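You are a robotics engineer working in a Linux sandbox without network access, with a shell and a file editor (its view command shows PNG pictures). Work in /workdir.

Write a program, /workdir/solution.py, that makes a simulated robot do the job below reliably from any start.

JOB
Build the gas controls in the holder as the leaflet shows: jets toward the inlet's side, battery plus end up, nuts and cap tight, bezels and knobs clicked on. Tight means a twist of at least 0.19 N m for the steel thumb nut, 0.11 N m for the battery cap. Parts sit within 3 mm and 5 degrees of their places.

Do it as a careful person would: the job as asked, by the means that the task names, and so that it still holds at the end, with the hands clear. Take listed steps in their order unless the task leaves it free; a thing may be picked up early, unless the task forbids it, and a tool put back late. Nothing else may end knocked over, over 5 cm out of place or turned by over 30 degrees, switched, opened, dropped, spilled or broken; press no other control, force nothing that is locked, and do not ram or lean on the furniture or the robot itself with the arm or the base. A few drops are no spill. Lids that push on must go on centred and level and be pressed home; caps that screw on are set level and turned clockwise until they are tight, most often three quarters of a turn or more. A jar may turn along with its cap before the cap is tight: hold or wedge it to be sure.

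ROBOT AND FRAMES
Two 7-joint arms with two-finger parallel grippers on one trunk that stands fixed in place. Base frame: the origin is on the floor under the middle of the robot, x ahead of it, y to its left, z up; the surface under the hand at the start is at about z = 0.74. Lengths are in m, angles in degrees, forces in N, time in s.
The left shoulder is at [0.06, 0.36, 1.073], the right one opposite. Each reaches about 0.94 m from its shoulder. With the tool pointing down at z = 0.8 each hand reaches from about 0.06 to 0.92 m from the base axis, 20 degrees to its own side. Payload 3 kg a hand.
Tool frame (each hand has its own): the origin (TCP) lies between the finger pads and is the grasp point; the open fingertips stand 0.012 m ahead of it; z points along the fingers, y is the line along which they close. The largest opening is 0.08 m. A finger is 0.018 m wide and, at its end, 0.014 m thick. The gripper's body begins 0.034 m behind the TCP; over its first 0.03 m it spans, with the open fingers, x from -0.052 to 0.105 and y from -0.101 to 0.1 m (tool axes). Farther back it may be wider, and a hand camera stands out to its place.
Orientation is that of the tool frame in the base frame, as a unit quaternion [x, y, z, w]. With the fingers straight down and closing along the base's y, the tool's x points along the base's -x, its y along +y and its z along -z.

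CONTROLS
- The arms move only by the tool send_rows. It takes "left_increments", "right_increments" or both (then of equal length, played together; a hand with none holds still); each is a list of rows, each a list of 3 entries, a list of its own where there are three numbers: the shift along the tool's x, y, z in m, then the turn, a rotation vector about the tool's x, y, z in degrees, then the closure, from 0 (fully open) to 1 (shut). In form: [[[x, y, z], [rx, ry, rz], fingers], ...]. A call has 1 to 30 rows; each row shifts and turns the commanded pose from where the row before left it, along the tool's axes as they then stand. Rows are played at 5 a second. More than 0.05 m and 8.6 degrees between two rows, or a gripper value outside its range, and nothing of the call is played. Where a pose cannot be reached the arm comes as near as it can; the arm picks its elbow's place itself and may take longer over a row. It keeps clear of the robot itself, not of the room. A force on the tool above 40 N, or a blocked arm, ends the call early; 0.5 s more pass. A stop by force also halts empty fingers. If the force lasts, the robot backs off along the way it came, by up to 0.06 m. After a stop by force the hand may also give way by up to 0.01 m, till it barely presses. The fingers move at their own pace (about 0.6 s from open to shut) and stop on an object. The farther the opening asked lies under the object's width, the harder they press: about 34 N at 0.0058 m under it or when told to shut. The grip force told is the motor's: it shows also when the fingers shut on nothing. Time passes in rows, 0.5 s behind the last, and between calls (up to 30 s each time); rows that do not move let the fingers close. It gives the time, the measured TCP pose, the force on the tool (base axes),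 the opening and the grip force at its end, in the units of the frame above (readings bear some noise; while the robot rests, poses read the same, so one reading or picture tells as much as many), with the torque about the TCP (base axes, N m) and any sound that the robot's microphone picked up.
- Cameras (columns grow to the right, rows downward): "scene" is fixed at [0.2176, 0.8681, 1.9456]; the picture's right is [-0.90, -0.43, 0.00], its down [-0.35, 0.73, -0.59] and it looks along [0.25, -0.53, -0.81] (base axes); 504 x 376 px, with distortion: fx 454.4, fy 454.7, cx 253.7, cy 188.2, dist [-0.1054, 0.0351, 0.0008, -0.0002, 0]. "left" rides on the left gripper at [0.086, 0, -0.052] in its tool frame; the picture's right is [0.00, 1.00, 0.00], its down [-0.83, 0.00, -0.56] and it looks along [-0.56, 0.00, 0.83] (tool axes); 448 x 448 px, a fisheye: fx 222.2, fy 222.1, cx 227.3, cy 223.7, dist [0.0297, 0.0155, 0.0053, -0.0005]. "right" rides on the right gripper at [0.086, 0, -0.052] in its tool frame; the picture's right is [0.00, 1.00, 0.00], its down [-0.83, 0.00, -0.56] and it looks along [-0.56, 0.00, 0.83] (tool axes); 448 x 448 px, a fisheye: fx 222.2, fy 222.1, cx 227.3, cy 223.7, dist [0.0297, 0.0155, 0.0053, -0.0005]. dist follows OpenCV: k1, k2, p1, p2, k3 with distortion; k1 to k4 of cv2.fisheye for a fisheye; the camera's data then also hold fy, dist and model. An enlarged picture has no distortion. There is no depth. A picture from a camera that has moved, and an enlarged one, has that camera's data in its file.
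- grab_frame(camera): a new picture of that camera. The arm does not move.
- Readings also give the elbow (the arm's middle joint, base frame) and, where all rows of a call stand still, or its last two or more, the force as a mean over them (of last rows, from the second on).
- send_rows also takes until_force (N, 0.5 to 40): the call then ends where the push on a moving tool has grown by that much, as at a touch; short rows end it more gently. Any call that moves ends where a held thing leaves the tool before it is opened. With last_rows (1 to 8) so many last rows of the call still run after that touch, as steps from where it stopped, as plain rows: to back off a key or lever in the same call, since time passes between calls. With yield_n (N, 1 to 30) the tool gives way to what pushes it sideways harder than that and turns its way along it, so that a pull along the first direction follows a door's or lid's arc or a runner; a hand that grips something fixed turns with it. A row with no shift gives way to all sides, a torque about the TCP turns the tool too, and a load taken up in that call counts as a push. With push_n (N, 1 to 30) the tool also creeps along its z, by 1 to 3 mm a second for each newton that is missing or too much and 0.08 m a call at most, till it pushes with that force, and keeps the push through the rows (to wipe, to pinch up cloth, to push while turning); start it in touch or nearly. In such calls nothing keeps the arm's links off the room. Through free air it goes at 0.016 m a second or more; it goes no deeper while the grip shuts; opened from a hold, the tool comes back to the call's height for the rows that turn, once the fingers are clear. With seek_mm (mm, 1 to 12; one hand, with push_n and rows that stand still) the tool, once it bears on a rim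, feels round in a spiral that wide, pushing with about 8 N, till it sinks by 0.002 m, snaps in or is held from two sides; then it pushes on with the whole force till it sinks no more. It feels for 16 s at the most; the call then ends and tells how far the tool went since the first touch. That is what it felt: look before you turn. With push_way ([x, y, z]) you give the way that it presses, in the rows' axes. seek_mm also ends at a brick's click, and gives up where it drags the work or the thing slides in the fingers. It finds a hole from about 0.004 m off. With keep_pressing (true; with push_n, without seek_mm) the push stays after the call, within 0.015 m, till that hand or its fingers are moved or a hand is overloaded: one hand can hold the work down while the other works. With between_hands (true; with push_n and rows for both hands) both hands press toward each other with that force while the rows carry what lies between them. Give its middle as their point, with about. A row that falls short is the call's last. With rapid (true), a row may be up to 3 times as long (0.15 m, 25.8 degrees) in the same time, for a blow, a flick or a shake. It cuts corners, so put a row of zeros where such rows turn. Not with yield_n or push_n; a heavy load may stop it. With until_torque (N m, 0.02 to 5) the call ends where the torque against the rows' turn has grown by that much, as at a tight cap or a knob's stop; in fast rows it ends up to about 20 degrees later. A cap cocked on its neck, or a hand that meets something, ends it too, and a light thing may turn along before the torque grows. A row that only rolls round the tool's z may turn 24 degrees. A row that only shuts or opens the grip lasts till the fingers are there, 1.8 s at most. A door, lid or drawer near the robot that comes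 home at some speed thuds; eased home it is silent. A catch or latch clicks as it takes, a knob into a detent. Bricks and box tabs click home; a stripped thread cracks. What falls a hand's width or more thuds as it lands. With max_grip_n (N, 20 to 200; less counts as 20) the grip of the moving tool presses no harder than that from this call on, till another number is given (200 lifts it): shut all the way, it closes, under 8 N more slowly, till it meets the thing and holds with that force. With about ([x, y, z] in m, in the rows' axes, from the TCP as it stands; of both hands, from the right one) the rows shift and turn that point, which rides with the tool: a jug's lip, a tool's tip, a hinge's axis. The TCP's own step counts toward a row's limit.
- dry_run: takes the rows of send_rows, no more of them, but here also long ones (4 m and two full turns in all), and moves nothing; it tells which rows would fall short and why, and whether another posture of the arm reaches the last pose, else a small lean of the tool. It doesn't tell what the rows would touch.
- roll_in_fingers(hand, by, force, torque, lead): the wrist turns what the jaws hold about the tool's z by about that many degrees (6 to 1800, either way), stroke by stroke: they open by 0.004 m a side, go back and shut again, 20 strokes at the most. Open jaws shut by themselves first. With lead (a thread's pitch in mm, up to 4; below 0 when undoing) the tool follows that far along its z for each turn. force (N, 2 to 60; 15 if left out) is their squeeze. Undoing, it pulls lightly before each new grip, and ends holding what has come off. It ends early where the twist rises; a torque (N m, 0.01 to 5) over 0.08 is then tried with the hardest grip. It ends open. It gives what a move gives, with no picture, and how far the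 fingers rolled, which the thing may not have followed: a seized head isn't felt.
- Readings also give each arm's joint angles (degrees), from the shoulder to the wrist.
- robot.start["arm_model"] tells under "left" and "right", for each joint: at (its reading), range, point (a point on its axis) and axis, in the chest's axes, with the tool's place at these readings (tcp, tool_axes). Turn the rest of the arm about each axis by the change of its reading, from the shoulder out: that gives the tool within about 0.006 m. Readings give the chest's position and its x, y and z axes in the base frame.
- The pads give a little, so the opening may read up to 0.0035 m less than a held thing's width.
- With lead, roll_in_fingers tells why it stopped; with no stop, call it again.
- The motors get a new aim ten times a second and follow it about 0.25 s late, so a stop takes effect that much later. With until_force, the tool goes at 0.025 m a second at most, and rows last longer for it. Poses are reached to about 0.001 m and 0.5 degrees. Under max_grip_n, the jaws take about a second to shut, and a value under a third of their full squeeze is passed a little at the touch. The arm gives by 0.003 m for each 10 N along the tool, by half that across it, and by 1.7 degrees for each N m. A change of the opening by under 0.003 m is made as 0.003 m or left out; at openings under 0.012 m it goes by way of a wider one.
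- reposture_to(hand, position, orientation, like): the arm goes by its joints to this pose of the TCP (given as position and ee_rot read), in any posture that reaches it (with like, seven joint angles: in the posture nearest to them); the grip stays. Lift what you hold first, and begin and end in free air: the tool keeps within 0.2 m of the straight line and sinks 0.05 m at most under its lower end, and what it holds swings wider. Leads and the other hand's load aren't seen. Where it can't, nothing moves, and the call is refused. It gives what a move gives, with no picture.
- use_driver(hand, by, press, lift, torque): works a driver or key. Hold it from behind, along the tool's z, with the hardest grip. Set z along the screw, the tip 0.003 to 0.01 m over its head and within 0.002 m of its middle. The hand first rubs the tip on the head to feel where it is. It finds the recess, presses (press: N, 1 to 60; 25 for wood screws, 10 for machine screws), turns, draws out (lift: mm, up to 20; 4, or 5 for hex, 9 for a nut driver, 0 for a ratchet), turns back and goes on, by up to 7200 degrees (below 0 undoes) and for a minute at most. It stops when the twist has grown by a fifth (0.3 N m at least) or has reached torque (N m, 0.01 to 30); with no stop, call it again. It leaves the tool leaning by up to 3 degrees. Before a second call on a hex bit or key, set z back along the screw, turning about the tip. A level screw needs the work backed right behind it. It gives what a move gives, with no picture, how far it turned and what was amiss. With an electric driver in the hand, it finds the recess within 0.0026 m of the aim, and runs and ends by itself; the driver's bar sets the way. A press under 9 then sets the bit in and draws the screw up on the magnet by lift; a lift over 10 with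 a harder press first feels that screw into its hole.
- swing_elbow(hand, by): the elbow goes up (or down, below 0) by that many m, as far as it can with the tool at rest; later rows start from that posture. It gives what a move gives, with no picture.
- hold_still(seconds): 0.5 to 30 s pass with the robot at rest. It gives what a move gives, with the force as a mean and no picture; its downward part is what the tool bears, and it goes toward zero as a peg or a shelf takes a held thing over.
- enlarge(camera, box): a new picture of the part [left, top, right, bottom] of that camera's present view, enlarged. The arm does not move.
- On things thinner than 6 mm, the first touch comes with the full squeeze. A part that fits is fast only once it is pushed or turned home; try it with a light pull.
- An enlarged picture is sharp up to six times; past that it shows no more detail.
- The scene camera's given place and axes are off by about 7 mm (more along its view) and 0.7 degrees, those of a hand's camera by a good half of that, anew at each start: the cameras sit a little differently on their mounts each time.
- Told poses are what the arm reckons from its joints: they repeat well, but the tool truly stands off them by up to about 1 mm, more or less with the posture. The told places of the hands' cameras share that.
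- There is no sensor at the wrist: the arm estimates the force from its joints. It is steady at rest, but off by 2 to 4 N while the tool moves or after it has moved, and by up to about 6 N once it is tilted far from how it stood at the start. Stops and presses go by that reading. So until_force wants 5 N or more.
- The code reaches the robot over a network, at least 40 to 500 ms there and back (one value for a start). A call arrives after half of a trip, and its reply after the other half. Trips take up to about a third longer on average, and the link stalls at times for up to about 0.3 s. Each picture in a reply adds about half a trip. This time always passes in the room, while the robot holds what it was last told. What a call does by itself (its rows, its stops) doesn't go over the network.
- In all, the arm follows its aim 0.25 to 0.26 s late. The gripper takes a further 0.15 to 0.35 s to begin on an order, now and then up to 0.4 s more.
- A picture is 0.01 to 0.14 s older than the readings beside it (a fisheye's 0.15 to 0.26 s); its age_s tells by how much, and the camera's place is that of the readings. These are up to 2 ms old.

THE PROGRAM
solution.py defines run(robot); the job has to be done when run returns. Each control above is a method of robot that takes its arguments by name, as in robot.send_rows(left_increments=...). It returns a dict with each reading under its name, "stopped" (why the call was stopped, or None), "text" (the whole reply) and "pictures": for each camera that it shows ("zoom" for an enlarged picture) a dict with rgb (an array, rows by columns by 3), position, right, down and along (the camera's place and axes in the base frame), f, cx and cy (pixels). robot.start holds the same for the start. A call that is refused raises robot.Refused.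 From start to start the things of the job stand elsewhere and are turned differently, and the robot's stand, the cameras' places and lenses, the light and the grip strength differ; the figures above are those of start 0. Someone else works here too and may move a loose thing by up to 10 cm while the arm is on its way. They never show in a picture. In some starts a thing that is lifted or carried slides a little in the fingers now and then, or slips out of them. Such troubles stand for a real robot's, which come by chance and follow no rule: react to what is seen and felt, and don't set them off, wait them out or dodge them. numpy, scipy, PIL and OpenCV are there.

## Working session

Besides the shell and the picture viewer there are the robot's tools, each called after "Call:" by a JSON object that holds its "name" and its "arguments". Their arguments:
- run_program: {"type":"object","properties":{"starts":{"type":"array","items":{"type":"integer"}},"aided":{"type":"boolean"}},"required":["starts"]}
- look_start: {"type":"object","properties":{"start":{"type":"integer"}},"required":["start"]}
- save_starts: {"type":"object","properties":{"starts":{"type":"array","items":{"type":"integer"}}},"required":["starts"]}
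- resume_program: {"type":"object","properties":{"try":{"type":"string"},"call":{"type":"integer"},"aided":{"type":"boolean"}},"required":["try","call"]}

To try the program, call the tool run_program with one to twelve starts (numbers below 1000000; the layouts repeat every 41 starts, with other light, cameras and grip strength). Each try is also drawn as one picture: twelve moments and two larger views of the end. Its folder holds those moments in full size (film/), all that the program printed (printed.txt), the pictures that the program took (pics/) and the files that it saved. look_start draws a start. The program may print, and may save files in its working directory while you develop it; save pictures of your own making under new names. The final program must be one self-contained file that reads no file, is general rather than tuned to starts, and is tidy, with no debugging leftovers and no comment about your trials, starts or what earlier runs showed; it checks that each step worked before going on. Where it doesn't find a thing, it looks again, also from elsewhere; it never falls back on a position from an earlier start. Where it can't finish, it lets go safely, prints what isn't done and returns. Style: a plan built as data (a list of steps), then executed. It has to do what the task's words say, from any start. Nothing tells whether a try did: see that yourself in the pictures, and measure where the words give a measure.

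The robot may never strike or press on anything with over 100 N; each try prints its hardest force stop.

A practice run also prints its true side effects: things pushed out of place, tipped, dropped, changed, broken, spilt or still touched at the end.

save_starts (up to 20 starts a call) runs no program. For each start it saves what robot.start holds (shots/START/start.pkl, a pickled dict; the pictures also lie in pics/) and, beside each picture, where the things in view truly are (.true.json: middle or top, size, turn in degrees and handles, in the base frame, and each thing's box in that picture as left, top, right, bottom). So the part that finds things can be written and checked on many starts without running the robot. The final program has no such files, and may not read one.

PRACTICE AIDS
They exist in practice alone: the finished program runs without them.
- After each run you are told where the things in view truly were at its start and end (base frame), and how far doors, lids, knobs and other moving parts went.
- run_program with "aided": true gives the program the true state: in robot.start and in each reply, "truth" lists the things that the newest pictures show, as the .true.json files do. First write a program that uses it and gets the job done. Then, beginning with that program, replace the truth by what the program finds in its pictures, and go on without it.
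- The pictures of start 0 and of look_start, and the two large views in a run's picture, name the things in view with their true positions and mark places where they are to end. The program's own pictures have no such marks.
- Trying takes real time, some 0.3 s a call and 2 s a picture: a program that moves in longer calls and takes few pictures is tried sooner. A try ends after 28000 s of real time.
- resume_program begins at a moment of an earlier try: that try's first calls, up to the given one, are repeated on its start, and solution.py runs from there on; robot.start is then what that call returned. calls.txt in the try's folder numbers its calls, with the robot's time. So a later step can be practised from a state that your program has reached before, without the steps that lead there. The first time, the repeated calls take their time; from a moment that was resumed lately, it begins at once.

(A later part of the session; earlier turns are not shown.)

```bash
cd /workdir && cat src/40_arm.py src/60_bench.py
```

```text
# ---------------------------------------------------------------- an arm with its hand and camera

DOWN = turn("y", 180)
CAMERA = shift(0.0864, 0, -0.052) @ turn("z", 90) @ turn("x", -34.21)
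OPEN = 0.08


class Trouble(Exception):
    """A step did not go as planned."""


def twist_and_swing(t):
    """A tool's orientation as a turn about the vertical (degrees) and then a lean (rotation vector)."""
    lean = swing(-UP, t[:3, 2])
    return heading(-(lean[:3, :3].T @ t[:3, 0])), rotation_vector(lean)


class Kinematics:
    """The arm's joints, for judging many poses at once."""

    def __init__(self, start, hand):
        model = start["arm_model"][hand]
        chest = pose(start["chest position"], np.array(start["chest axes"]).T)
        self.zero = np.radians(model["at"])
        self.limits = np.radians(model["range"])
        self.points = apply(chest, model["point"])
        self.axes = unit(np.array(model["axis"]) @ chest[:3, :3].T)
        self.tool = chest @ pose(model["tcp"], np.array(model["tool_axes"]).T)
        self.shoulder = self.points[0]
        self.side = self.axes[0, 2]

    def forward(self, q):
        """Tool poses, and each joint's point and axis, for joint angles q (n, 7)."""
        t = np.tile(np.eye(4), (len(q), 1, 1))
        points, axes = [], []
        for j in range(7):
            points.append(t[:, :3, :3] @ self.points[j] + t[:, :3, 3])
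            axes.append(t[:, :3, :3] @ self.axes[j])
            step = np.tile(np.eye(4), (len(q), 1, 1))
            step[:, :3, :3] = Rotation.from_rotvec(np.outer(q[:, j] - self.zero[j], self.axes[j])).as_matrix()
            step[:, :3, 3] = self.points[j] - step[:, :3, :3] @ self.points[j]
            t = t @ step
        return t @ self.tool, np.stack(points, 1), np.stack(axes, 1)

    def solve(self, goals):
        """Elbow-up joint angles for the poses, and whether they reach them within the joints' ranges."""
        goals = np.asarray(goals)
        out = goals[:, :3, 3] - self.shoulder
        q = np.tile(np.radians([0, 10, 0, 105, 0, 65, 0.0]), (len(goals), 1))
        q[:, 0] = self.side * np.arctan2(out[:, 1], out[:, 0])
        q[:, 6] = q[:, 0] - self.side * np.arctan2(-goals[:, 1, 1], goals[:, 0, 1]) - self.side * np.pi / 2
        rest = np.array([0, 0, 0.3, 0, 0, 0, 0])
        for _ in range(24):
            t, points, axes = self.forward(q)
            turns = Rotation.from_matrix(goals[:, :3, :3] @ t[:, :3, :3].transpose(0, 2, 1)).as_rotvec()
            error = np.c_[goals[:, :3, 3] - t[:, :3, 3], 0.3 * turns]
            if np.abs(error).max() < 0.2 * MM:
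                break
            jacobian = np.concatenate([np.cross(axes, t[:, None, :3, 3] - points), 0.3 * axes], 2)
            normal = jacobian @ jacobian.transpose(0, 2, 1) + np.diag(1e-4 + rest ** 2)
            step = np.linalg.solve(normal, jacobian @ error[..., None] - (rest ** 2 * q)[..., None])[..., 0]
            q = q + step / np.maximum(np.abs(step).max(1, keepdims=True) / 0.5, 1)
            q[:, 3] = np.maximum(q[:, 3], np.radians(31))
        middle = self.limits[6].mean()
        q[:, 6] = (q[:, 6] - middle + np.pi) % (2 * np.pi) - np.pi + middle
        inside = ((q > self.limits[:, 0] + 0.06) & (q < self.limits[:, 1] - 0.06)).all(1)
        clear_of_trunk = (goals[:, 0] @ CAMERA[:, 3] > 0.26) & (goals[:, 0, 3] > 0.26)
        return q, inside & clear_of_trunk & (np.linalg.norm(error, axis=1) < 0.5 * MM)

    def wrist_points(self, q):
        """For each posture, points on the skin of the wrist's bend."""
        _, points, axes = self.forward(q)
        ball = unit(np.array(list(product((-1, 0, 1), repeat=3)))) * 0.06
        return np.concatenate([(points[:, 5] + side * axes[:, 5])[:, None] + ball for side in (-0.05, 0.05)], 1)


class Arm:
    """Moves one hand, keeps track of its commanded pose and of what it holds, and takes its pictures."""

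    def __init__(self, robot, hand):
        self.robot, self.hand = robot, hand
        self.kinematics = Kinematics(robot.start, hand)
        self.lens = robot.start["pictures"][hand]
        self.mount, self.grey = np.eye(4), np.median(self.lens["rgb"], axis=(0, 1))
        self.aim = View(self.lens).told @ inverse(CAMERA)
        self.reply, self.bias = robot.start, np.zeros(3)
        self.opening = OPEN
        self.held = None
        self.rest = pose((0.36, np.sign(self.kinematics.shoulder[1]) * 0.52, 1.1)) @ DOWN

    def read(self, name):
        return np.array(self.reply[f"{self.hand}_{name}"], float)

    @property
    def measured(self):
        return pose(self.read("position") + self.bias, Rotation.from_quat(self.read("ee_rot")).as_matrix())

    @property
    def gap(self):
        return float(self.read("finger_gap"))

    def reaches(self, poses):
        return self.kinematics.solve(poses)[1]

    def rows(self, poses):
        rows, last = [], self.aim
        for t in poses:
            step = inverse(last) @ t
            closure = float(np.clip(1 - self.opening / OPEN, 0, 1))
            rows.append([step[:3, 3].tolist(), np.degrees(rotation_vector(step)).tolist(), closure])
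            last = t
        return {f"{self.hand}_increments": rows}

    def follow(self, poses, **options):
        """Play the poses as rows. Gives the reason of a stop, or None."""
        for first in range(0, len(poses), 30):
            batch = poses[first:first + 30]
            self.reply = self.robot.send_rows(**self.rows(batch), **options)
            self.aim = batch[-1]
            if self.reply["stopped"] or "push_n" in options or "is now the measured" in self.reply["text"]:
                self.aim = self.measured
            if self.reply["stopped"]:
                return self.reply["stopped"]
        return None

    def command(self, control, **options):
        """Run one of the robot's own motions."""
        self.reply = getattr(self.robot, control)(hand=self.hand, **options)
        self.aim = self.measured

    def path(self, goals, step=0.04, degrees=8.0):
        """Poses from the commanded one through the goals, turning the way round that the wrist allows."""
        q, _ = self.kinematics.solve([self.aim, *goals])
        q[0] = np.radians(self.read("joint angles"))
        wrist = np.degrees(q[:, 0] - q[:, 6]) * self.kinematics.side
        poses = []
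        for a, b, expected in zip([self.aim, *goals], goals, np.diff(wrist)):
            (twist, lean), (twist_b, lean_b) = twist_and_swing(a), twist_and_swing(b)
            by = wrap(twist_b - twist)
            by = expected + wrap(by - expected) if abs(by) > 15 or abs(expected) > 270 else by
            sweep = abs(by) + np.degrees(np.linalg.norm(lean_b - lean))
            count = int(max(1, np.ceil(distance(a, b) / step), np.ceil(sweep / degrees)))
            for k in np.arange(1, count + 1) / count:
                leaning = pose(a[:3, 3] + k * (b[:3, 3] - a[:3, 3]), cv2.Rodrigues(lean + k * (lean_b - lean))[0])
                poses.append(leaning @ turn("z", twist + k * by) @ DOWN)
        return poses

    def move(self, *goals, step=0.04):
        """Go through the goals in free air, and come to rest at the last."""
        for way in (goals, goals[-1:]):
            stopped = self.follow(self.path(way, step) + [goals[-1]] * 3)
            if not stopped and distance(self.measured, goals[-1]) < 3 * MM:
                return
            self.aim = self.measured
            if stopped:
                break
        raise Trouble(f"the {self.hand} hand did not get there ({stopped or 'out of reach'})")

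    def home_in(self, goal, way):
        """Come to a pose along a direction, in ever shorter legs, each of which makes up for the error of the last."""
        for left in (9, 5, 2, 0):
            leg = pose(-way * left * MM) @ goal
            if self.follow(self.path([leg], 4 * MM) + [leg], until_force=9):
                raise Trouble(f"the {self.hand} hand met something")
            if left:
                self.aim = self.measured

    def press(self, depth, force, step=1.5 * MM):
        """Go down by depth at most, till the push has grown by force. Tells whether it did."""
        count = int(np.ceil(depth / step))
        poses = [shift(0, 0, -depth * k / count) @ self.aim for k in range(1, count + 1)]
        return bool(self.follow(poses, until_force=force))

    def set_opening(self, opening):
        self.opening = opening
        self.follow([self.aim] * 5)

    def faces(self, point):
        return angle_between(apply(inverse(self.aim @ CAMERA), point), UP) < 56

    def look(self, point, half):
        """An enlarged picture that spans half metres to each side of the point."""
        local = apply(inverse(self.aim @ CAMERA @ self.mount), point)
        flat = (local[:2] + [[-half, 0], [half, 0]]) / max(local[2], 0.02)
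        reach = np.maximum(np.linalg.norm(flat, axis=1, keepdims=True), 1e-9)
        angle = np.arctan(reach)
        bent = angle * np.polyval([*self.lens["dist"][::-1], 1], angle ** 2)
        (left, a), (right, b) = flat / reach * bent * self.lens["f"] + (self.lens["cx"], self.lens["cy"])
        left, row = np.clip([left, (a + b) / 2 - 8], 0, self.lens["rgb"].shape[0] - 41)
        box = [left, row, np.clip(right, left + 40, self.lens["rgb"].shape[1] - 1), row + 16]
        view = View(self.robot.enlarge(camera=self.hand, box=list(map(float, box)))["pictures"]["zoom"], self.mount, self.grey)
        view.blockers = gripper(view.tool, max(self.gap, self.held.width if self.held else 0))
        self.bias += 0.15 * (view.tool - self.measured)[:3, 3]
        return view


# ---------------------------------------------------------------- knowing where everything is

class Bench:
    """The two arms, and what is known of the things on the table."""

    def __init__(self, robot):
        self.arms = [Arm(robot, hand) for hand in HANDS]
        self.things = []
        self.holder = None

    def others(self, *things):
        return [thing for thing in self.things if thing not in things]

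    def nearest_arm(self, point):
        return min(self.arms, key=lambda arm: np.linalg.norm(point - arm.kinematics.shoulder))

    def missing(self, kinds=(MANIFOLD, STRIP, *SMALL_PARTS)):
        return [kind for kind in kinds if sum(thing.kind is kind for thing in self.things) < kind.count]

    def travel(self, arm, goal):
        """Bring a hand to a pose by a clear way, with the other hand at rest."""
        for other in self.arms:
            if other is not arm and goal is not arm.rest and distance(other.aim, other.rest) > 0.01:
                self.travel(other, other.rest)
        arm.move(*plan_route(arm, goal, self.others(arm.held and arm.held.thing)))
        if abs(arm.read("joint angles")[2]) > 35 and lowest_point(arm, goal) > TABLE + 0.08:
            arm.command("swing_elbow", by=0.2)
            arm.move(goal)

    def find_holder(self):
        """Find the holder by its two blue seats."""
        for (x, y), arm in product(((0.6, 0.04), (0.6, 0.25), (0.6, -0.2), (0.45, 0.0), (0.8, 0.0)), self.arms):
            centre = np.array([x, y, TABLE])
            self.travel(arm, vantages(arm, centre, 0.45, [])[0])
            view = arm.look(centre, 0.36)
            view.grey = arm.grey = np.median(view.rgb, axis=(0, 1))
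            blue = view.has_paint(np.indices(view.rgb.shape[:2]).T, "blue").T
            _, _, sizes, middles = cv2.connectedComponentsWithStats(blue.T.astype(np.uint8))
            seats = view.on_level(middles[1:][sizes[1:, cv2.CC_STAT_AREA] > 100], TABLE + 0.032)
            for a, b in product(seats, seats):
                if a[1] > b[1] and abs(np.linalg.norm(a - b) - 2 * SEAT * MM) < 0.025:
                    guess = pose(((a + b) / 2 * (1, 1, 0)) + TABLE * UP) @ turn("z", heading(b - a))
                    match = find_flat(HOLDER, 12 * MM, guess, 0.02, np.arange(-3, 3.1, 1), [view], [])
                    if match.support > 0.25 and match.likeness > 0.6:
                        self.holder = Thing(HOLDER, match.thing.at, loose=False)
                        self.things.append(self.holder)
                        return
        raise Trouble("the holder was not found")

    def calibrate(self, arm):
        """Find how the hand's camera sits, from pictures of the nearer seat."""
        side = np.sign(arm.kinematics.shoulder[1])
        seat, views = apply(self.holder.at, (-side * SEAT * MM, 0, 0.03)), []
        for yaw, lean, slope in ((0, -25, 0), (0, 0, 5), (0, 22, 35), (60, 0, 30), (-50, -22, 10), (-70, 15, 35),
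                                 (-140, 0, 30), (-150, -20, 5)):
            offset = apply(turn("z", yaw * side) @ turn("y", -slope), 0.24 * UP)
            tool = sight(seat, offset, yaw * side, lean)
            tool = shift(0, 0, max(0.0, TABLE + 0.11 - lowest_point(arm, tool))) @ tool
            if arm.reaches([tool])[0]:
                self.travel(arm, tool)
                views.append(arm.look(seat, 0.055))
        arm.mount, at, support = fit_mount(HOLDER.shape, self.holder.at, views)
        if support < 0.25:
            raise Trouble(f"the {arm.hand} camera does not see the holder clearly")
        self.holder.at = at

    def patches(self):
        return [apply(self.holder.at, (x, y, 0)) for x in (-0.45, -0.15, 0.15, 0.45)
                for y in ((-0.12, 0.2) if x in (-0.45, 0.15) else (0.2, -0.12))]

    def find_large_things(self, kinds, first=(-0.05, 0.0)):
        views = []
        for centre in self.patches():
            arm = self.nearest_arm(centre)
            self.travel(arm, vantages(arm, centre, 0.36, self.things, first)[0])
            views.append((arm, arm.look(centre, 0.21)))
        for arm in self.arms:
            grey = np.median([view.rgb[::4, ::4] for seer, view in views if seer is arm], axis=(0, 1, 2))
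            arm.grey[:] = grey
            for view in [view for seer, view in views if seer is arm]:
                view.grey = grey
        for kind in kinds:
            level, near, reach, turns = LARGE_THINGS[kind]
            match = find_flat(kind, level * MM, self.holder.at @ near, reach, turns, [view for _, view in views], self.things)
            if match.good:
                match.thing.loose = bool(kind.grips)
                self.things.append(match.thing)

    def scan(self, centre, half=0.2, least=0.022, first=(-0.05, 0.0)):
        """Look over a patch of the table from two places, and add the missing parts that lie there."""
        arm = self.nearest_arm(centre)
        here, there = vantages(arm, centre, 0.24 + half / 2, self.things, first)
        self.travel(arm, here)
        wide = arm.look(centre, half)
        for thing in [t for t in self.things if t.loose and t.kind in SMALL_PARTS]:
            blockers = self.others(thing)
            if wide.shows(thing.corners, blockers).mean() > 0.9:
                match = judge(thing.kind, thing.at, [wide], blockers, (1.5, 0.7), (0, 1))
                if match.support < 0.25 or match.likeness < 0.45 or distance(match.thing.at, thing.at) > 4 * MM:
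                    self.things.remove(thing)
        spots = [spot for spot in unexplained(wide, self.things, self.holder.at, least) if np.abs(spot - centre).max() < half * 0.85]
        if not spots or not self.missing(SMALL_PARTS):
            return
        views = [arm.look(spot, 0.062) for spot in spots]
        self.travel(arm, there)
        for spot, view in zip(spots, views):
            taken = any(t.shape.depth(apply(inverse(t.at), spot[None]))[0] < 4 * MM for t in self.things if t.loose)
            if not taken and self.missing(SMALL_PARTS):
                match = identify(spot, SMALL_PARTS, [view, arm.look(spot, 0.062)], self.things)
                if match and match.good:
                    self.note(match.thing)

    def note(self, thing):
        """Add a thing to the list, unless it is on it already."""
        inside = apply(thing.at, (thing.shape.skin + thing.shape.middle) / 2)
        if all((other.shape.depth(apply(inverse(other.at), inside)) < 0).mean() < 0.2 for other in self.things):
            self.things.append(thing)

    def search(self, kind, rounds=3):
        """Look over the whole table for a missing kind, each round from elsewhere and for fainter signs."""
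        for least, first in ((0.018, (-0.05, 0.0)), (0.01, (-0.12, 0.12)), (0.006, (-0.12, -0.12)))[:rounds]:
            if kind in LARGE_THINGS and self.missing([kind]):
                self.find_large_things([kind], first)
            for centre in self.patches():
                if kind in SMALL_PARTS and self.missing([kind]):
                    self.scan(centre, least=least, first=first)

    def survey(self):
        self.find_holder()
        for arm in self.arms:
            self.calibrate(arm)
        self.find_large_things(list(LARGE_THINGS))
        for centre in self.patches():
            self.scan(centre)


# For each: the height of its face (mm), where on the bench it belongs, how far from there to look, and at what turns.
LARGE_THINGS = {PEG_BOARD: (14, shift(-0.335, 0.06), 0.09, range(-16, 17, 2)),
                PLAIN_BOARD: (14, shift(0.335, 0.06), 0.09, range(-16, 17, 2)),
                LEAFLET: (0, shift(0, 0.28), 0.09, range(-12, 13)),
                STRIP: (20, shift(0, 0.03), 0.3, range(0, 360, 2)),
                MANIFOLD: (20, shift(0, 0.0), 0.3, range(0, 360, 2))}
```

```bash
cd /workdir && cat src/50_planning.py
```

```text
# ---------------------------------------------------------------- planning grasps and ways

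BACK_OFF = 0.045
MOST_LEAN = 56
LEAST_ROOM = 1.2 * MM


def clearance(points, things, most=0.02):
    """About how far the points keep from the table and the things."""
    least = min(most, points[:, 2].min() - TABLE)
    low, high = points.min(0), points.max(0)
    for thing in things:
        shape, middle = thing.shape, thing.middle
        if np.linalg.norm(middle - np.clip(middle, low, high)) < shape.radius + most:
            local = apply(inverse(thing.at), points)
            near = ((local > shape.low - most) & (local < shape.high + most)).all(1)
            if near.any():
                least = min(least, shape.depth(local[near]).min())
    return least


def hand_points(tool, opening):
    return np.vstack([apply(at, shape.skin) for shape, at in [*gripper(tool, opening), (WRIST, tool)]])


@dataclass(eq=False)
class Hold:
    """A way to hold a thing: the tool's pose in the thing's frame, and how far it slants off the thing's axis."""
    thing: Thing
    tool: np.ndarray
    width: float
    slant: float = 0.0
    cost: float = 0.0
    opening: float = OPEN

    def carried(self, tool):
        """The thing as it is when the tool is at this pose."""
        return Thing(self.thing.kind, tool @ inverse(self.tool))

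    def fits(self, gap):
        """Whether shut jaws that stand this far apart have the thing between them."""
        return -4.5 * MM < gap - self.width < 1.5 * MM


def holds(thing, slants):
    """All ways to hold a thing from above with one of these slants, the best first."""
    level = heading(thing.at[2, :2]) if thing.tilt > 5 else 0.0
    found = []
    for grip in thing.kind.grips:
        for spin, slant in product(grip.turns or level + np.arange(0, 360, 15), slants):
            tool = shift(grip.x * MM, 0, grip.z * MM) @ turn("z", spin) @ turn("y", slant) @ DOWN
            _, roll, rise = (thing.at @ tool)[2, :3]
            lean = np.degrees(np.arccos(np.clip(-rise, -1, 1)))
            if lean < MOST_LEAN and abs(roll) < 0.45:
                cost = grip.cost + lean / 25 + abs(roll) * 6
                out = thing.at[2, :3] if slant else UP
                found += [Hold(thing, pose(out * higher * MM) @ tool, grip.width * MM, slant, cost + extra)
                          for higher, extra in ((0, 0), (3, 0.3), (5.5, 0.8), (8, 2), (10, 4))]
    return sorted(found, key=lambda hold: hold.cost)


def crowding(room):
    """The cost of working with little room."""
    return np.inf if room < LEAST_ROOM else max(0.0, 3.5 - room / MM) ** 2 / 2 + max(0.0, 8 - room / MM) / 8


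def hand_cost(arm, tool, opening, things):
    """The cost of having the hand at a pose, by the room that it has there."""
    cost = crowding(clearance(hand_points(tool, opening), things, 8 * MM))
    if cost < np.inf:
        q, reached = arm.kinematics.solve([tool, tool @ shift(0, 0, -BACK_OFF)])
        if not reached.all() or clearance(arm.kinematics.wrist_points(q)[0], things) < 5 * MM:
            return np.inf
    return cost


def pick_cost(arm, hold, things):
    """The cost of taking a thing this way; sets the opening to come with."""
    own = hand_points(hold.tool, hold.width)
    own = own[(np.linalg.norm(own - hold.thing.shape.middle, axis=1) < hold.thing.shape.radius)]
    if hold.thing.shape.depth(own).min(initial=0) < -0.3 * MM:
        return np.inf
    tool, costs = hold.thing.at @ hold.tool, {}
    for spare, extra in ((0.014, 0.0), (0.007, 1.0)):
        opening = min(hold.width + spare, OPEN)
        costs[opening] = extra + hand_cost(arm, tool, opening, things)
        if costs[opening] <= 1.0:
            break
    hold.opening = min(costs, key=costs.get)
    on_the_way = np.vstack([hand_points(tool @ shift(0, 0, -back), hold.opening) for back in (0.015, 0.03, BACK_OFF)])
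    return costs[hold.opening] if clearance(on_the_way, [*things, hold.thing], 2 * MM) > MM else np.inf


@dataclass
class Transfer:
    """An arm takes a thing with a hold, and brings the tool to a pose."""
    arm: Arm
    hold: Hold
    tool: np.ndarray
    cost: float


def cheapest(transfers, things, place_cost):
    """The best of the transfers once the room at both ends is counted in, or None."""
    best, picks = None, {}
    for transfer in sorted(transfers, key=lambda t: t.cost):
        if best and transfer.cost > best.cost - 0.5:
            break
        if transfer.hold not in picks:
            picks[transfer.hold] = pick_cost(transfer.arm, transfer.hold, things)
        transfer.cost += picks[transfer.hold]
        if transfer.cost < (best.cost if best else np.inf):
            transfer.cost += place_cost(transfer)
            if transfer.cost < (best.cost if best else np.inf):
                best = transfer
    return best


def reachable_holds(arm, thing, slants):
    found = holds(thing, slants)
    if np.linalg.norm((thing.middle - arm.kinematics.shoulder)[:2]) > 0.9 + thing.shape.radius or not found:
        return []
    return [hold for hold, reached in zip(found, arm.reaches([thing.at @ hold.tool for hold in found])) if reached]


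def facing_cost(arm, tool):
    """The cost of a tool turned far from the way that the arm points."""
    return abs(wrap(twist_and_swing(tool)[0] - heading(tool[:3, 3] - arm.kinematics.shoulder))) / 180


def plan_fitting(arms, thing, step, target, things):
    """A transfer that takes a thing straight to its place."""
    transfers = []
    for arm in arms:
        for hold in reachable_holds(arm, thing, step.slants):
            tools = [target @ hold.tool] if thing.kind.keyed else [
                target @ turn("z", spin - heading(hold.tool[:3, 1]) + 90) @ hold.tool for spin in step.spins]
            cost = hold.cost + facing_cost(arm, thing.at @ hold.tool)
            transfers += [Transfer(arm, hold, tool, cost + facing_cost(arm, tool)) for tool in tools]
    transfers = [t for arm in arms for t in within_reach(arm, [t for t in transfers if t.arm is arm])]
    return cheapest(transfers, things,
                    lambda t: hand_cost(t.arm, shift(0, 0, step.let_go * MM) @ t.tool, t.hold.width + 0.01, things))


def within_reach(arm, transfers):
    reached = arm.reaches([transfer.tool for transfer in transfers]) if transfers else []
    return [transfer for transfer, ok in zip(transfers, reached) if ok]


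def free_spots(arms, thing, holder, things):
    """Places on the table to put a thing down, each with its cost: roomy ones that both hands reach come first."""
    spots = []
    for x, y in product(np.arange(-0.4, 0.41, 0.03), np.arange(-0.21, 0.2, 0.03)):
        spot = apply(holder, (x, y, 0))
        farthest = max(np.linalg.norm((spot - arm.kinematics.shoulder)[:2]) for arm in arms)
        if spot[0] > 0.33 and farthest < 0.76:
            room = min(other.shape.depth(apply(inverse(other.at), spot + np.outer((0.01, 0.03), UP))).min() for other in things)
            if room > min(thing.shape.radius, 0.04) + 0.012:
                spots.append((max(0.0, 0.11 - room) * 40 + max(0.0, farthest - 0.62) * 15, spot))
    chosen = []
    for cost, spot in sorted(spots, key=lambda s: s[0]):
        if all(np.linalg.norm(spot - other) > 0.05 for _, other in chosen):
            chosen.append((cost, spot))
    return chosen[:10]


def place_on_table(transfer, spots, things, useful):
    """Complete a transfer, of which only the tool's lean is known, with a spot and a turn. Gives the cost of that."""
    arm, hold = transfer.arm, transfer.hold
    body = hold.carried(transfer.tool)
    leaning = pose(-body.middle * (1, 1, 0) + UP * (TABLE - body.corners[:, 2].min())) @ transfer.tool
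    if not spots or clearance(hand_points(leaning, hold.width + 0.01), []) < LEAST_ROOM:
        return np.inf
    options = [(cost, pose(spot * (1, 1, 0)) @ turn("z", spin) @ leaning) for cost, spot in spots for spin in range(0, 360, 30)]
    reached = arm.reaches([tool for _, tool in options])
    options = [(cost + facing_cost(arm, tool), tool) for (cost, tool), ok in zip(options, reached) if ok]
    for cost, tool in sorted(options, key=lambda option: option[0])[:25]:
        body = hold.carried(tool)
        if clearance(body.skin + 0.01 * UP, things) > 8 * MM:
            cost += hand_cost(arm, tool, hold.width + 0.01, things)
            if cost < np.inf and useful(settled(body)):
                transfer.tool = tool
                return cost
    return np.inf


def plan_setting_down(arms, thing, holder, things, useful):
    """A transfer that stands a thing upright where it is handy, or, if it is upside down, lays it on its side."""
    spots, transfers, verdicts = free_spots(arms, thing, holder, things), [], {}
    roll = 90 if thing.tilt > 125 else 0
    for arm in arms:
        for hold in reachable_holds(arm, thing, np.arange(-180, 180, 5.0)):
            upright = hold.slant - np.sign(hold.slant) * roll
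            for askew in (0, 4, 8, 12):
                lean = upright - np.sign(upright) * askew
                if -41 < lean < MOST_LEAN and (askew == 0 or abs(upright) > 25):
                    cost = hold.cost + facing_cost(arm, thing.at @ hold.tool) + askew / 3 + abs(lean) / 25
                    transfers.append(Transfer(arm, hold, turn("y", lean) @ DOWN, cost))

    def known_to_be_useful(body):
        key = (*body.middle[:2].round(2), round(heading(body.at[:3, 0]) / 30) * thing.kind.keyed)
        if key not in verdicts:
            verdicts[key] = bool(roll or useful(body))
        return verdicts[key]

    return cheapest(transfers, things, lambda transfer: place_on_table(transfer, spots, things, known_to_be_useful))


def settled(thing):
    """A thing that was let go a little askew, as it comes to rest on the table."""
    axis = thing.at[:3, 2]
    at = about(thing.middle, swing(axis, UP if thing.tilt < 45 else unit(axis * (1, 1, 0)))) @ thing.at
    return Thing(thing.kind, shift(0, 0, TABLE - apply(at, thing.shape.corners)[:, 2].min()) @ at)


def room_along(arm, poses, things):
    """The least room that the hand and its load have at these poses."""
    opening, least = max(arm.gap, arm.opening), 0.02
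    for tool in poses:
        points = hand_points(tool, opening)
        if arm.held:
            points = np.vstack([points, apply(arm.held.carried(tool).at, arm.held.thing.shape.skin)])
        least = min(least, clearance(points, things))
    return least


def lowest_point(arm, tool):
    corners = [apply(at, shape.corners) for shape, at in [*gripper(tool, OPEN), (WRIST, tool)]]
    if arm.held:
        corners.append(apply(arm.held.carried(tool).at, arm.held.thing.shape.corners))
    return np.vstack(corners)[:, 2].min()


def routes(arm, goal):
    """Ways to a goal, as lists of poses to pass: the straight one if it is short, then ever higher and wider ones."""
    start = arm.aim
    if distance(start, goal) < 0.16 and np.linalg.norm(rotation_vector(inverse(start) @ goal)) < 0.3:
        yield [goal]
    for height in (0.09, 0.135, 0.17, 0.22, 0.28):
        a, b = (shift(0, 0, max(0.0, TABLE + height - lowest_point(arm, t))) @ t for t in (start, goal))
        yield [a, b, goal]
        for pull in (0.05, 0.12):
            near_a, near_b = (pose(pull * unit((arm.kinematics.shoulder - t[:3, 3]) * (1, 1, 0))) @ t for t in (a, b))
            yield [near_a, near_b, goal]
            yield [a, pose(near_b[:3, 3], a[:3, :3]), near_b, goal]
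            yield [a, near_a, pose(near_a[:3, 3], b[:3, :3]), b, goal]


def plan_route(arm, goal, things):
    """The first of the routes that is in reach and has room: little at its ends, if need be, and more between them."""
    ends = [(end, room_along(arm, [end], things) - 2 * MM) for end in (arm.aim, goal)]
    for route in routes(arm, goal):
        poses = arm.path(route, 0.02, 5)
        q, reached = arm.kinematics.solve(poses)
        if reached[2:].all() and clearance(np.vstack(arm.kinematics.wrist_points(q)), things) > 2 * MM:
            wanted = [min(0.012, *(room + max(0.0, distance(tool, end) - 0.05) / 5 for end, room in ends)) for tool in poses]
            if all(room_along(arm, [tool], things) > least for tool, least in zip(poses, wanted)):
                return route
    raise Trouble(f"no clear way for the {arm.hand} hand")


def sight(point, offset, yaw, lean):
    """The tool's pose that puts its camera at an offset from a point."""
    attitude = turn("z", yaw) @ turn("y", lean) @ DOWN
    return pose(point + offset - apply(attitude, CAMERA[:3, 3])) @ attitude


def vantages(arm, point, height, things, first=(-0.05, 0.0)):
    """Two poses from which the camera sees a point well: one near the offset first, one well apart from it."""
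    options = []
    for x, y, yaw, lean in product(np.arange(-1.2, 0.4, 0.2), np.arange(-0.8, 0.9, 0.2), (-45, 0, 45), (-25, 0, 20)):
        offset = np.array([x, y, 1.0]) * height
        tool = sight(point, offset, yaw, lean)
        aside = angle_between((tool @ CAMERA)[:3, 2], -offset)
        if aside < 24:
            options.append((tool, offset[:2], aside / 600 + abs(yaw) / 2000 + abs(lean) / 2000))
    options = [option for option, reached in zip(options, arm.reaches([tool for tool, _, _ in options])) if reached]

    def best(cost):
        for tool, offset, extra in sorted(options, key=lambda option: cost(option[1]) + option[2]):
            if room_along(arm, [tool], things) > 0.015:
                return tool, offset
        raise Trouble(f"the {arm.hand} hand finds no place to look from")

    tool, at = best(lambda offset: np.linalg.norm(offset - first))
    return tool, best(lambda offset: 0.4 * np.linalg.norm(offset) - min(np.linalg.norm(offset - at), 0.6 * height))[0]


def viewpoints(arm, tool, point, things):
    """Two poses from which to see a point that the tool is to work at: one well apart, one just short of the tool's."""
    near = tool @ shift(0, 0, -BACK_OFF)
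    for offset in ((-0.08, 0, -0.11), (-0.04, 0.07, -0.1), (-0.04, -0.07, -0.1), (0, 0.08, -0.08), (0, -0.08, -0.08),
                   (-0.04, 0, -0.13), (0.03, 0.09, -0.12), (0.03, -0.09, -0.12), (0, 0, -0.13), (0, 0, -0.09)):
        far = tool @ shift(*offset)
        if arm.reaches([far])[0] and room_along(arm, [far], things) > 0.012:
            return far, near
    return vantages(arm, point, 0.2, things)[0], near
```

```bash
cd /workdir && cat src/70_skills.py src/80_build.py
```

```text
# ---------------------------------------------------------------- handling loose things

class Handler(Bench):
    """Takes loose things, carries them and puts them down."""

    def views_from(self, arm, stops, point, half):
        views = []
        for stop in stops:
            self.travel(arm, stop)
            views.append(arm.look(point, half))
        return views

    def measure(self, arm, thing, tool, leaving=False):
        """Set a thing's pose right, on the way to the tool's pose or from it. Tells whether it was there."""
        point, others = thing.middle if thing.kind in SMALL_PARTS else tool[:3, 3], self.others(thing)
        stops = viewpoints(arm, tool, point, self.things)
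        views = self.views_from(arm, stops[::-1] if leaving else stops, point, min(thing.shape.radius + 0.012, 0.13))
        match = judge(thing.kind, refit(thing.shape, thing.at, views, blockers=others)[0], views, others, WIDTHS[-1:])
        trace("measure", thing, match, views)
        if match.good:
            thing.at = match.thing.at
            if thing.tilt < 2.5:
                upright = about(thing.middle, swing(thing.at[:3, 2], UP)) @ thing.at
                thing.at = fit(thing.shape, upright, views, WIDTHS[-2:], (0, 1, 2, 5), others)[0]
        return match.good

    def lose(self, thing):
        """Take a thing off the list, and look for it round the place where it was."""
        self.things.remove(thing)
        if thing.kind in SMALL_PARTS:
            self.scan(thing.middle * (1, 1, 0) + TABLE * UP, 0.17)
        self.search(thing.kind, rounds=1)

    def take(self, arm, hold):
        thing = hold.thing
        arm.opening = hold.opening
        if not self.measure(arm, thing, thing.at @ hold.tool):
            self.lose(thing)
            raise Trouble(f"the {thing.kind.name} is not where it was")
        tool = thing.at @ hold.tool
        if clearance(hand_points(tool, hold.opening), self.things) < 0.2 * MM or not arm.reaches([tool])[0]:
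            raise Trouble(f"the {thing.kind.name} has to be taken another way")
        arm.home_in(tool, tool[:3, 2])
        hold.tool = hold.tool @ pose(apply(inverse(tool), arm.measured[:3, 3]) * (1, 0, 1))
        trace("grasp", arm, tool)
        arm.set_opening(0.0)
        if not hold.fits(arm.gap):
            self.let_go(arm, hold.opening)
            self.lose(thing)
            raise Trouble(f"the {thing.kind.name} was not gripped")
        arm.held = hold
        trace("gripped", self, arm)
        arm.move(shift(0, 0, 0.006) @ tool, shift(0, 0, 0.04) @ tool, step=0.006)
        if thing.kind not in SMALL_PARTS:
            self.look_at_load(arm)

    def look_at_load(self, arm):
        """Find how the held thing sits in the fingers, in case it has slid or sags."""
        hold, small = arm.held, arm.held.thing.kind in SMALL_PARTS
        shape, expected = hold.thing.shape, hold.carried(arm.measured)
        if small:
            views = [arm.look(expected.middle, shape.radius + 0.008)]
        else:
            points = apply(expected.at, [(hold.tool[0, 3] + x, 0, 0.02) for x in (-0.13, -0.05, 0.045)])
            views = [arm.look(point, 0.05) for point in points if arm.faces(point)]
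        tool = views[0].tool
        expected = hold.carried(tool)
        at, support = refit(shape, expected.at, views, (0, 1, 2, 4, 5) if small else EVERY_WAY, axes=tool[:3, :3], widest=8)
        trace("load", arm, views, at, support)
        if support < 0.35 or not hold.fits(arm.gap):
            raise Trouble(f"the {hold.thing.kind.name} is not in the fingers as it was")
        seen = Thing(hold.thing.kind, at)
        if small and np.linalg.norm(seen.middle - expected.middle) < 2 * MM and angle_between(at[:3, 2], expected.at[:3, 2]) < 2:
            at = expected.at @ turn("z", heading((inverse(expected.at) @ at)[:3, 0]) * seen.kind.keyed)
        hold.tool = inverse(at) @ tool

    def let_go(self, arm, opening):
        arm.held = None
        arm.set_opening(opening)
        arm.move(arm.aim @ shift(0, 0, -BACK_OFF), step=0.012)

    def put_down(self, arm, tool):
        """Put what the hand holds on the table."""
        hold = arm.held
        self.travel(arm, shift(0, 0, 0.025) @ tool)
        arm.press(0.025 + 0.008, 5, 2 * MM)
        hold.thing.at = hold.carried(arm.measured).at
        if hold.thing.corners[:, 2].min() < TABLE + 3 * MM and min(hold.thing.tilt, abs(hold.thing.tilt - 90)) < 15:
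            hold.thing.at = settled(hold.thing).at
        self.let_go(arm, min(hold.width + 0.01, OPEN))
        if not self.measure(arm, hold.thing, tool, leaving=True):
            self.lose(hold.thing)

    def relocate(self, thing, useful=lambda thing: True):
        """Move a thing to a free spot, upright if that can be done. Tells whether a way was found."""
        transfer = plan_setting_down(self.arms, thing, self.holder.at, self.others(thing), useful)
        if transfer:
            trace("relocate", transfer)
            self.take(transfer.arm, transfer.hold)
            self.put_down(transfer.arm, transfer.tool)
        return bool(transfer)

    def empty_hands(self):
        """After trouble: put back what a hand still holds, and look for what it has lost."""
        for arm in [arm for arm in self.arms if arm.held]:
            hold = arm.held
            arm.set_opening(0.0)
            if hold.fits(arm.gap):
                self.put_down(arm, hold.thing.at @ hold.tool)
            else:
                hold.thing.at, arm.held = hold.carried(arm.measured).at, None
                arm.set_opening(OPEN)
                self.lose(hold.thing)


def trace(*_):
    pass


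# ---------------------------------------------------------------- building

@dataclass(frozen=True)
class Step:
    """A part goes to a place on an earlier one. Heights are in mm above that place."""
    name: str
    kind: Kind
    on: str
    place: tuple
    entry: float
    marks: tuple = ((0, 0, 0),)
    slack: float = 1.5
    let_go: float = 0.0
    fasten: str = None
    spins: tuple = (0, 180)
    slants: tuple = (0,)


class Builder(Handler):
    """Carries out steps."""

    def __init__(self, robot):
        super().__init__(robot)
        self.built = {}

    def target(self, step):
        return self.built[step.on].at @ pose(np.array(step.place) * MM)

    def spares(self, kind):
        return [thing for thing in self.things if thing.loose and thing.kind is kind]

    def carry_out(self, step):
        """Work at a step till it is done or the tries are used up. Tells whether it is done."""
        for _ in range(TRIES):
            try:
                self.empty_hands()
                self.advance(step)
            except Trouble as trouble:
                print(f"{step.name}: {trouble}")
            if step.name in self.built:
                return True
            trace("mark", self)
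        return False

    def advance(self, step):
        """Fit the step's part, or else make one move that brings that nearer."""
        if not self.spares(step.kind):
            self.search(step.kind)
        spares, target = self.spares(step.kind), self.target(step)
        if not spares:
            raise Trouble(f"no {step.kind.name} was found")

        def fitting(thing, things):
            return plan_fitting(self.arms, thing, step, target, things)

        transfers = [transfer for transfer in (fitting(thing, self.others(thing)) for thing in spares) if transfer]
        best = min(transfers, key=lambda transfer: transfer.cost, default=None)
        for thing in self.others(best and best.hold.thing):
            if thing.loose and lies_under(thing, Thing(step.kind, target)) and self.relocate(thing):
                return
        if best:
            return self.fit_in(step, best)
        fixed = [thing for thing in self.things if not thing.loose]
        for thing in spares:
            transfer = fitting(thing, fixed)
            if transfer and any(self.relocate(other) for other in crowders(transfer, self.others(thing))):
                return
        for thing in spares:
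            if self.relocate(thing, lambda moved: fitting(moved, fixed)):
                return
        for thing in spares:
            transfer = plan_setting_down(self.arms, thing, self.holder.at, fixed, lambda moved: True)
            if transfer and any(self.relocate(other) for other in crowders(transfer, self.others(thing))):
                return
        raise Trouble(f"no way to take a {step.kind.name} was found")

    def aim_at(self, arm, step, tool):
        """Measure, with the hand that is to work there, the part that carries the step's part."""
        base, views = self.built[step.on], []
        for mark in step.marks:
            point = apply(self.target(step), np.array(mark) * MM)
            stops = vantages(arm, point, 0.19, self.things) if mark[0] else viewpoints(arm, tool, point, self.things)
            views += self.views_from(arm, stops, point, 0.03)
        at, support = refit(base.shape, base.at, views, (0, 1, 2, 5) if len(step.marks) > 1 else SHIFTS, self.others(base))
        trace("aim", step, base, at, support, views, self)
        if support < 0.25:
            raise Trouble(f"its place on the {base.kind.name} is not seen")
        base.at = at

    def fit_in(self, step, transfer):
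        arm, hold, thing = transfer.arm, transfer.hold, transfer.hold.thing
        trace("fit", step, transfer)
        spin = inverse(self.target(step)) @ transfer.tool @ inverse(hold.tool)
        self.aim_at(arm, step, shift(0, 0, min(step.entry, 15) * MM) @ transfer.tool)
        self.take(arm, hold)
        seat = self.target(step) @ spin
        hovers = [shift(0, 0, (step.entry + above) * MM) @ seat @ hold.tool for above in range(14, 60, 4)]
        hover = next((tool for tool in hovers if room_along(arm, [tool], self.others(thing)) > 0.01), hovers[-1])
        self.travel(arm, hover)
        self.look_at_load(arm)
        self.insert(arm, step, seat @ hold.tool, hover)
        thing.at = seat
        if step.fasten:
            getattr(self, step.fasten)(arm, step, seat)
        self.let_go(arm, min(hold.width + 0.01, OPEN))
        if not self.measure(arm, thing, seat @ hold.tool, leaving=True):
            self.lose(thing)
            raise Trouble("it is not seen in its place")
        trace("placed", step, self.target(step), thing)
        thing.loose = False
        self.built[step.name] = thing

    def insert(self, arm, step, goal, hover):
        """Lower the held part into its place, feeling for the hole if it stops on the rim."""
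        def height():
            return (arm.measured[2, 3] - goal[2, 3]) / MM

        arm.home_in(shift(0, 0, (step.entry + 1) * MM) @ goal, -UP)
        trace("say", arm, "entry", goal)
        floor = step.let_go or -5
        arm.press((height() - floor) * MM, 7)
        trace("say", arm, "p7", goal)
        if height() > step.slack:
            arm.follow([arm.aim] * 5, push_n=10, seek_mm=3)
            trace("say", arm, "seek", goal)
            arm.aim = shift(0, 0, -3 * MM) @ arm.measured
            arm.follow([shift(0, 0, 3 * MM) @ arm.aim] * 2)
            arm.press(max(height() - floor, 1) * MM, 10)
            trace("say", arm, "p10", goal)
        if height() > step.slack:
            arm.move(hover, step=4 * MM)
            raise Trouble("it does not go in")

    def screw(self, arm, step, seat):
        goal = seat @ arm.held.tool
        arm.held = None
        for _ in range(6):
            arm.command("roll_in_fingers", by=720, force=20, torque=0.26 if step.kind is NUT else 0.16, lead=1.5)
            trace("say", arm, "roll", goal, 300)
            keep("r", [arm.look(seat[:3, 3], 0.03)], [(step.kind.shape, seat)])
            if "twist" in arm.reply["text"] or "tight" in arm.reply["text"]:
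                break

    def click(self, arm, step, seat):
        goal = seat @ arm.held.tool
        for force in (12, 20, 30):
            arm.press(0.018, force, MM)
            trace("say", arm, f"p{force}", goal, 100)

    def press_home(self, arm, step, seat):
        self.let_go(arm, arm.held.width + 0.008)
        goal = pose(apply(seat, (0, 0, 0.014 + 0.012)), arm.aim[:3, :3])
        arm.opening = 0.02
        arm.move(shift(0, 0, 0.02) @ goal)
        arm.press(0.022, 6)
        trace("say", arm, "touch", goal)
        for force in (12, 20, 30):
            arm.press(0.018, force, MM)
            trace("say", arm, f"p{force}", goal, 100)


def lies_under(thing, part):
    """Whether a thing is on or right beside the patch that a part is to cover."""
    local = apply(inverse(part.at), thing.skin)[:, :2]
    return ((local > part.shape.low[:2] - 0.012) & (local < part.shape.high[:2] + 0.012)).all(1).any()


def crowders(transfer, things):
    """The loose things that leave the hand too little room at either end of a transfer."""
    hold = transfer.hold
    points = np.vstack([hand_points(tool @ shift(0, 0, -back), hold.opening)
                        for tool in (hold.thing.at @ hold.tool, transfer.tool) for back in (0, 0.02, BACK_OFF)])
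    points = points[points[:, 2] > TABLE + 5 * MM]
    return [thing for thing in things if thing.loose and clearance(points, [thing]) < 4 * MM]


TRIES = 10
ENDS = ((-160, 0, 15), (160, 0, 15))
ANY_SIDE = (0, 90, 180, 270)
PLAN = [
    Step("manifold", MANIFOLD, "holder", (0, 0, 27.4), 16, ENDS),
    *[Step(f"valve {n}", VALVE, "manifold", (x, 0, 20), 14.5) for n, x in enumerate(PORTS, 1)],
    *[Step(f"spacer {n}", SPACER, "manifold", (x, 0, 20), 48, ((0, 0, 30),), spins=ANY_SIDE) for n, x in enumerate(STUDS, 1)],
    Step("strip", STRIP, "manifold", (0, 0, 37.4), 13, ENDS, slants=range(-40, 41, 10)),
    *[Step(f"nut {n}", NUT, "manifold", (x, 0, 58), 10, ((0, 0, 5),), 11, fasten="screw") for n, x in enumerate(STUDS, 1)],
    Step("battery", BATTERY, "strip", (TUBE, 0, 2), 43, ((0, 0, 35),), 14, 6),
    Step("cap", CAP, "strip", (TUBE, 0, 26), 20, ((0, 0, 12),), 17, fasten="screw"),
    *[Step(f"bezel {n}", BEZEL, "strip", (x, 0, 14.6), 6.5, ((0, 0, 6),), 5.5, 3.5, "press_home") for n, x in enumerate(PORTS, 1)],
    *[Step(f"knob {n}", KNOB, f"valve {n}", (0, 0, 47), 16, ((0, 0, 8),), 12, fasten="click") for n in (1, 2, 3)],
]
```

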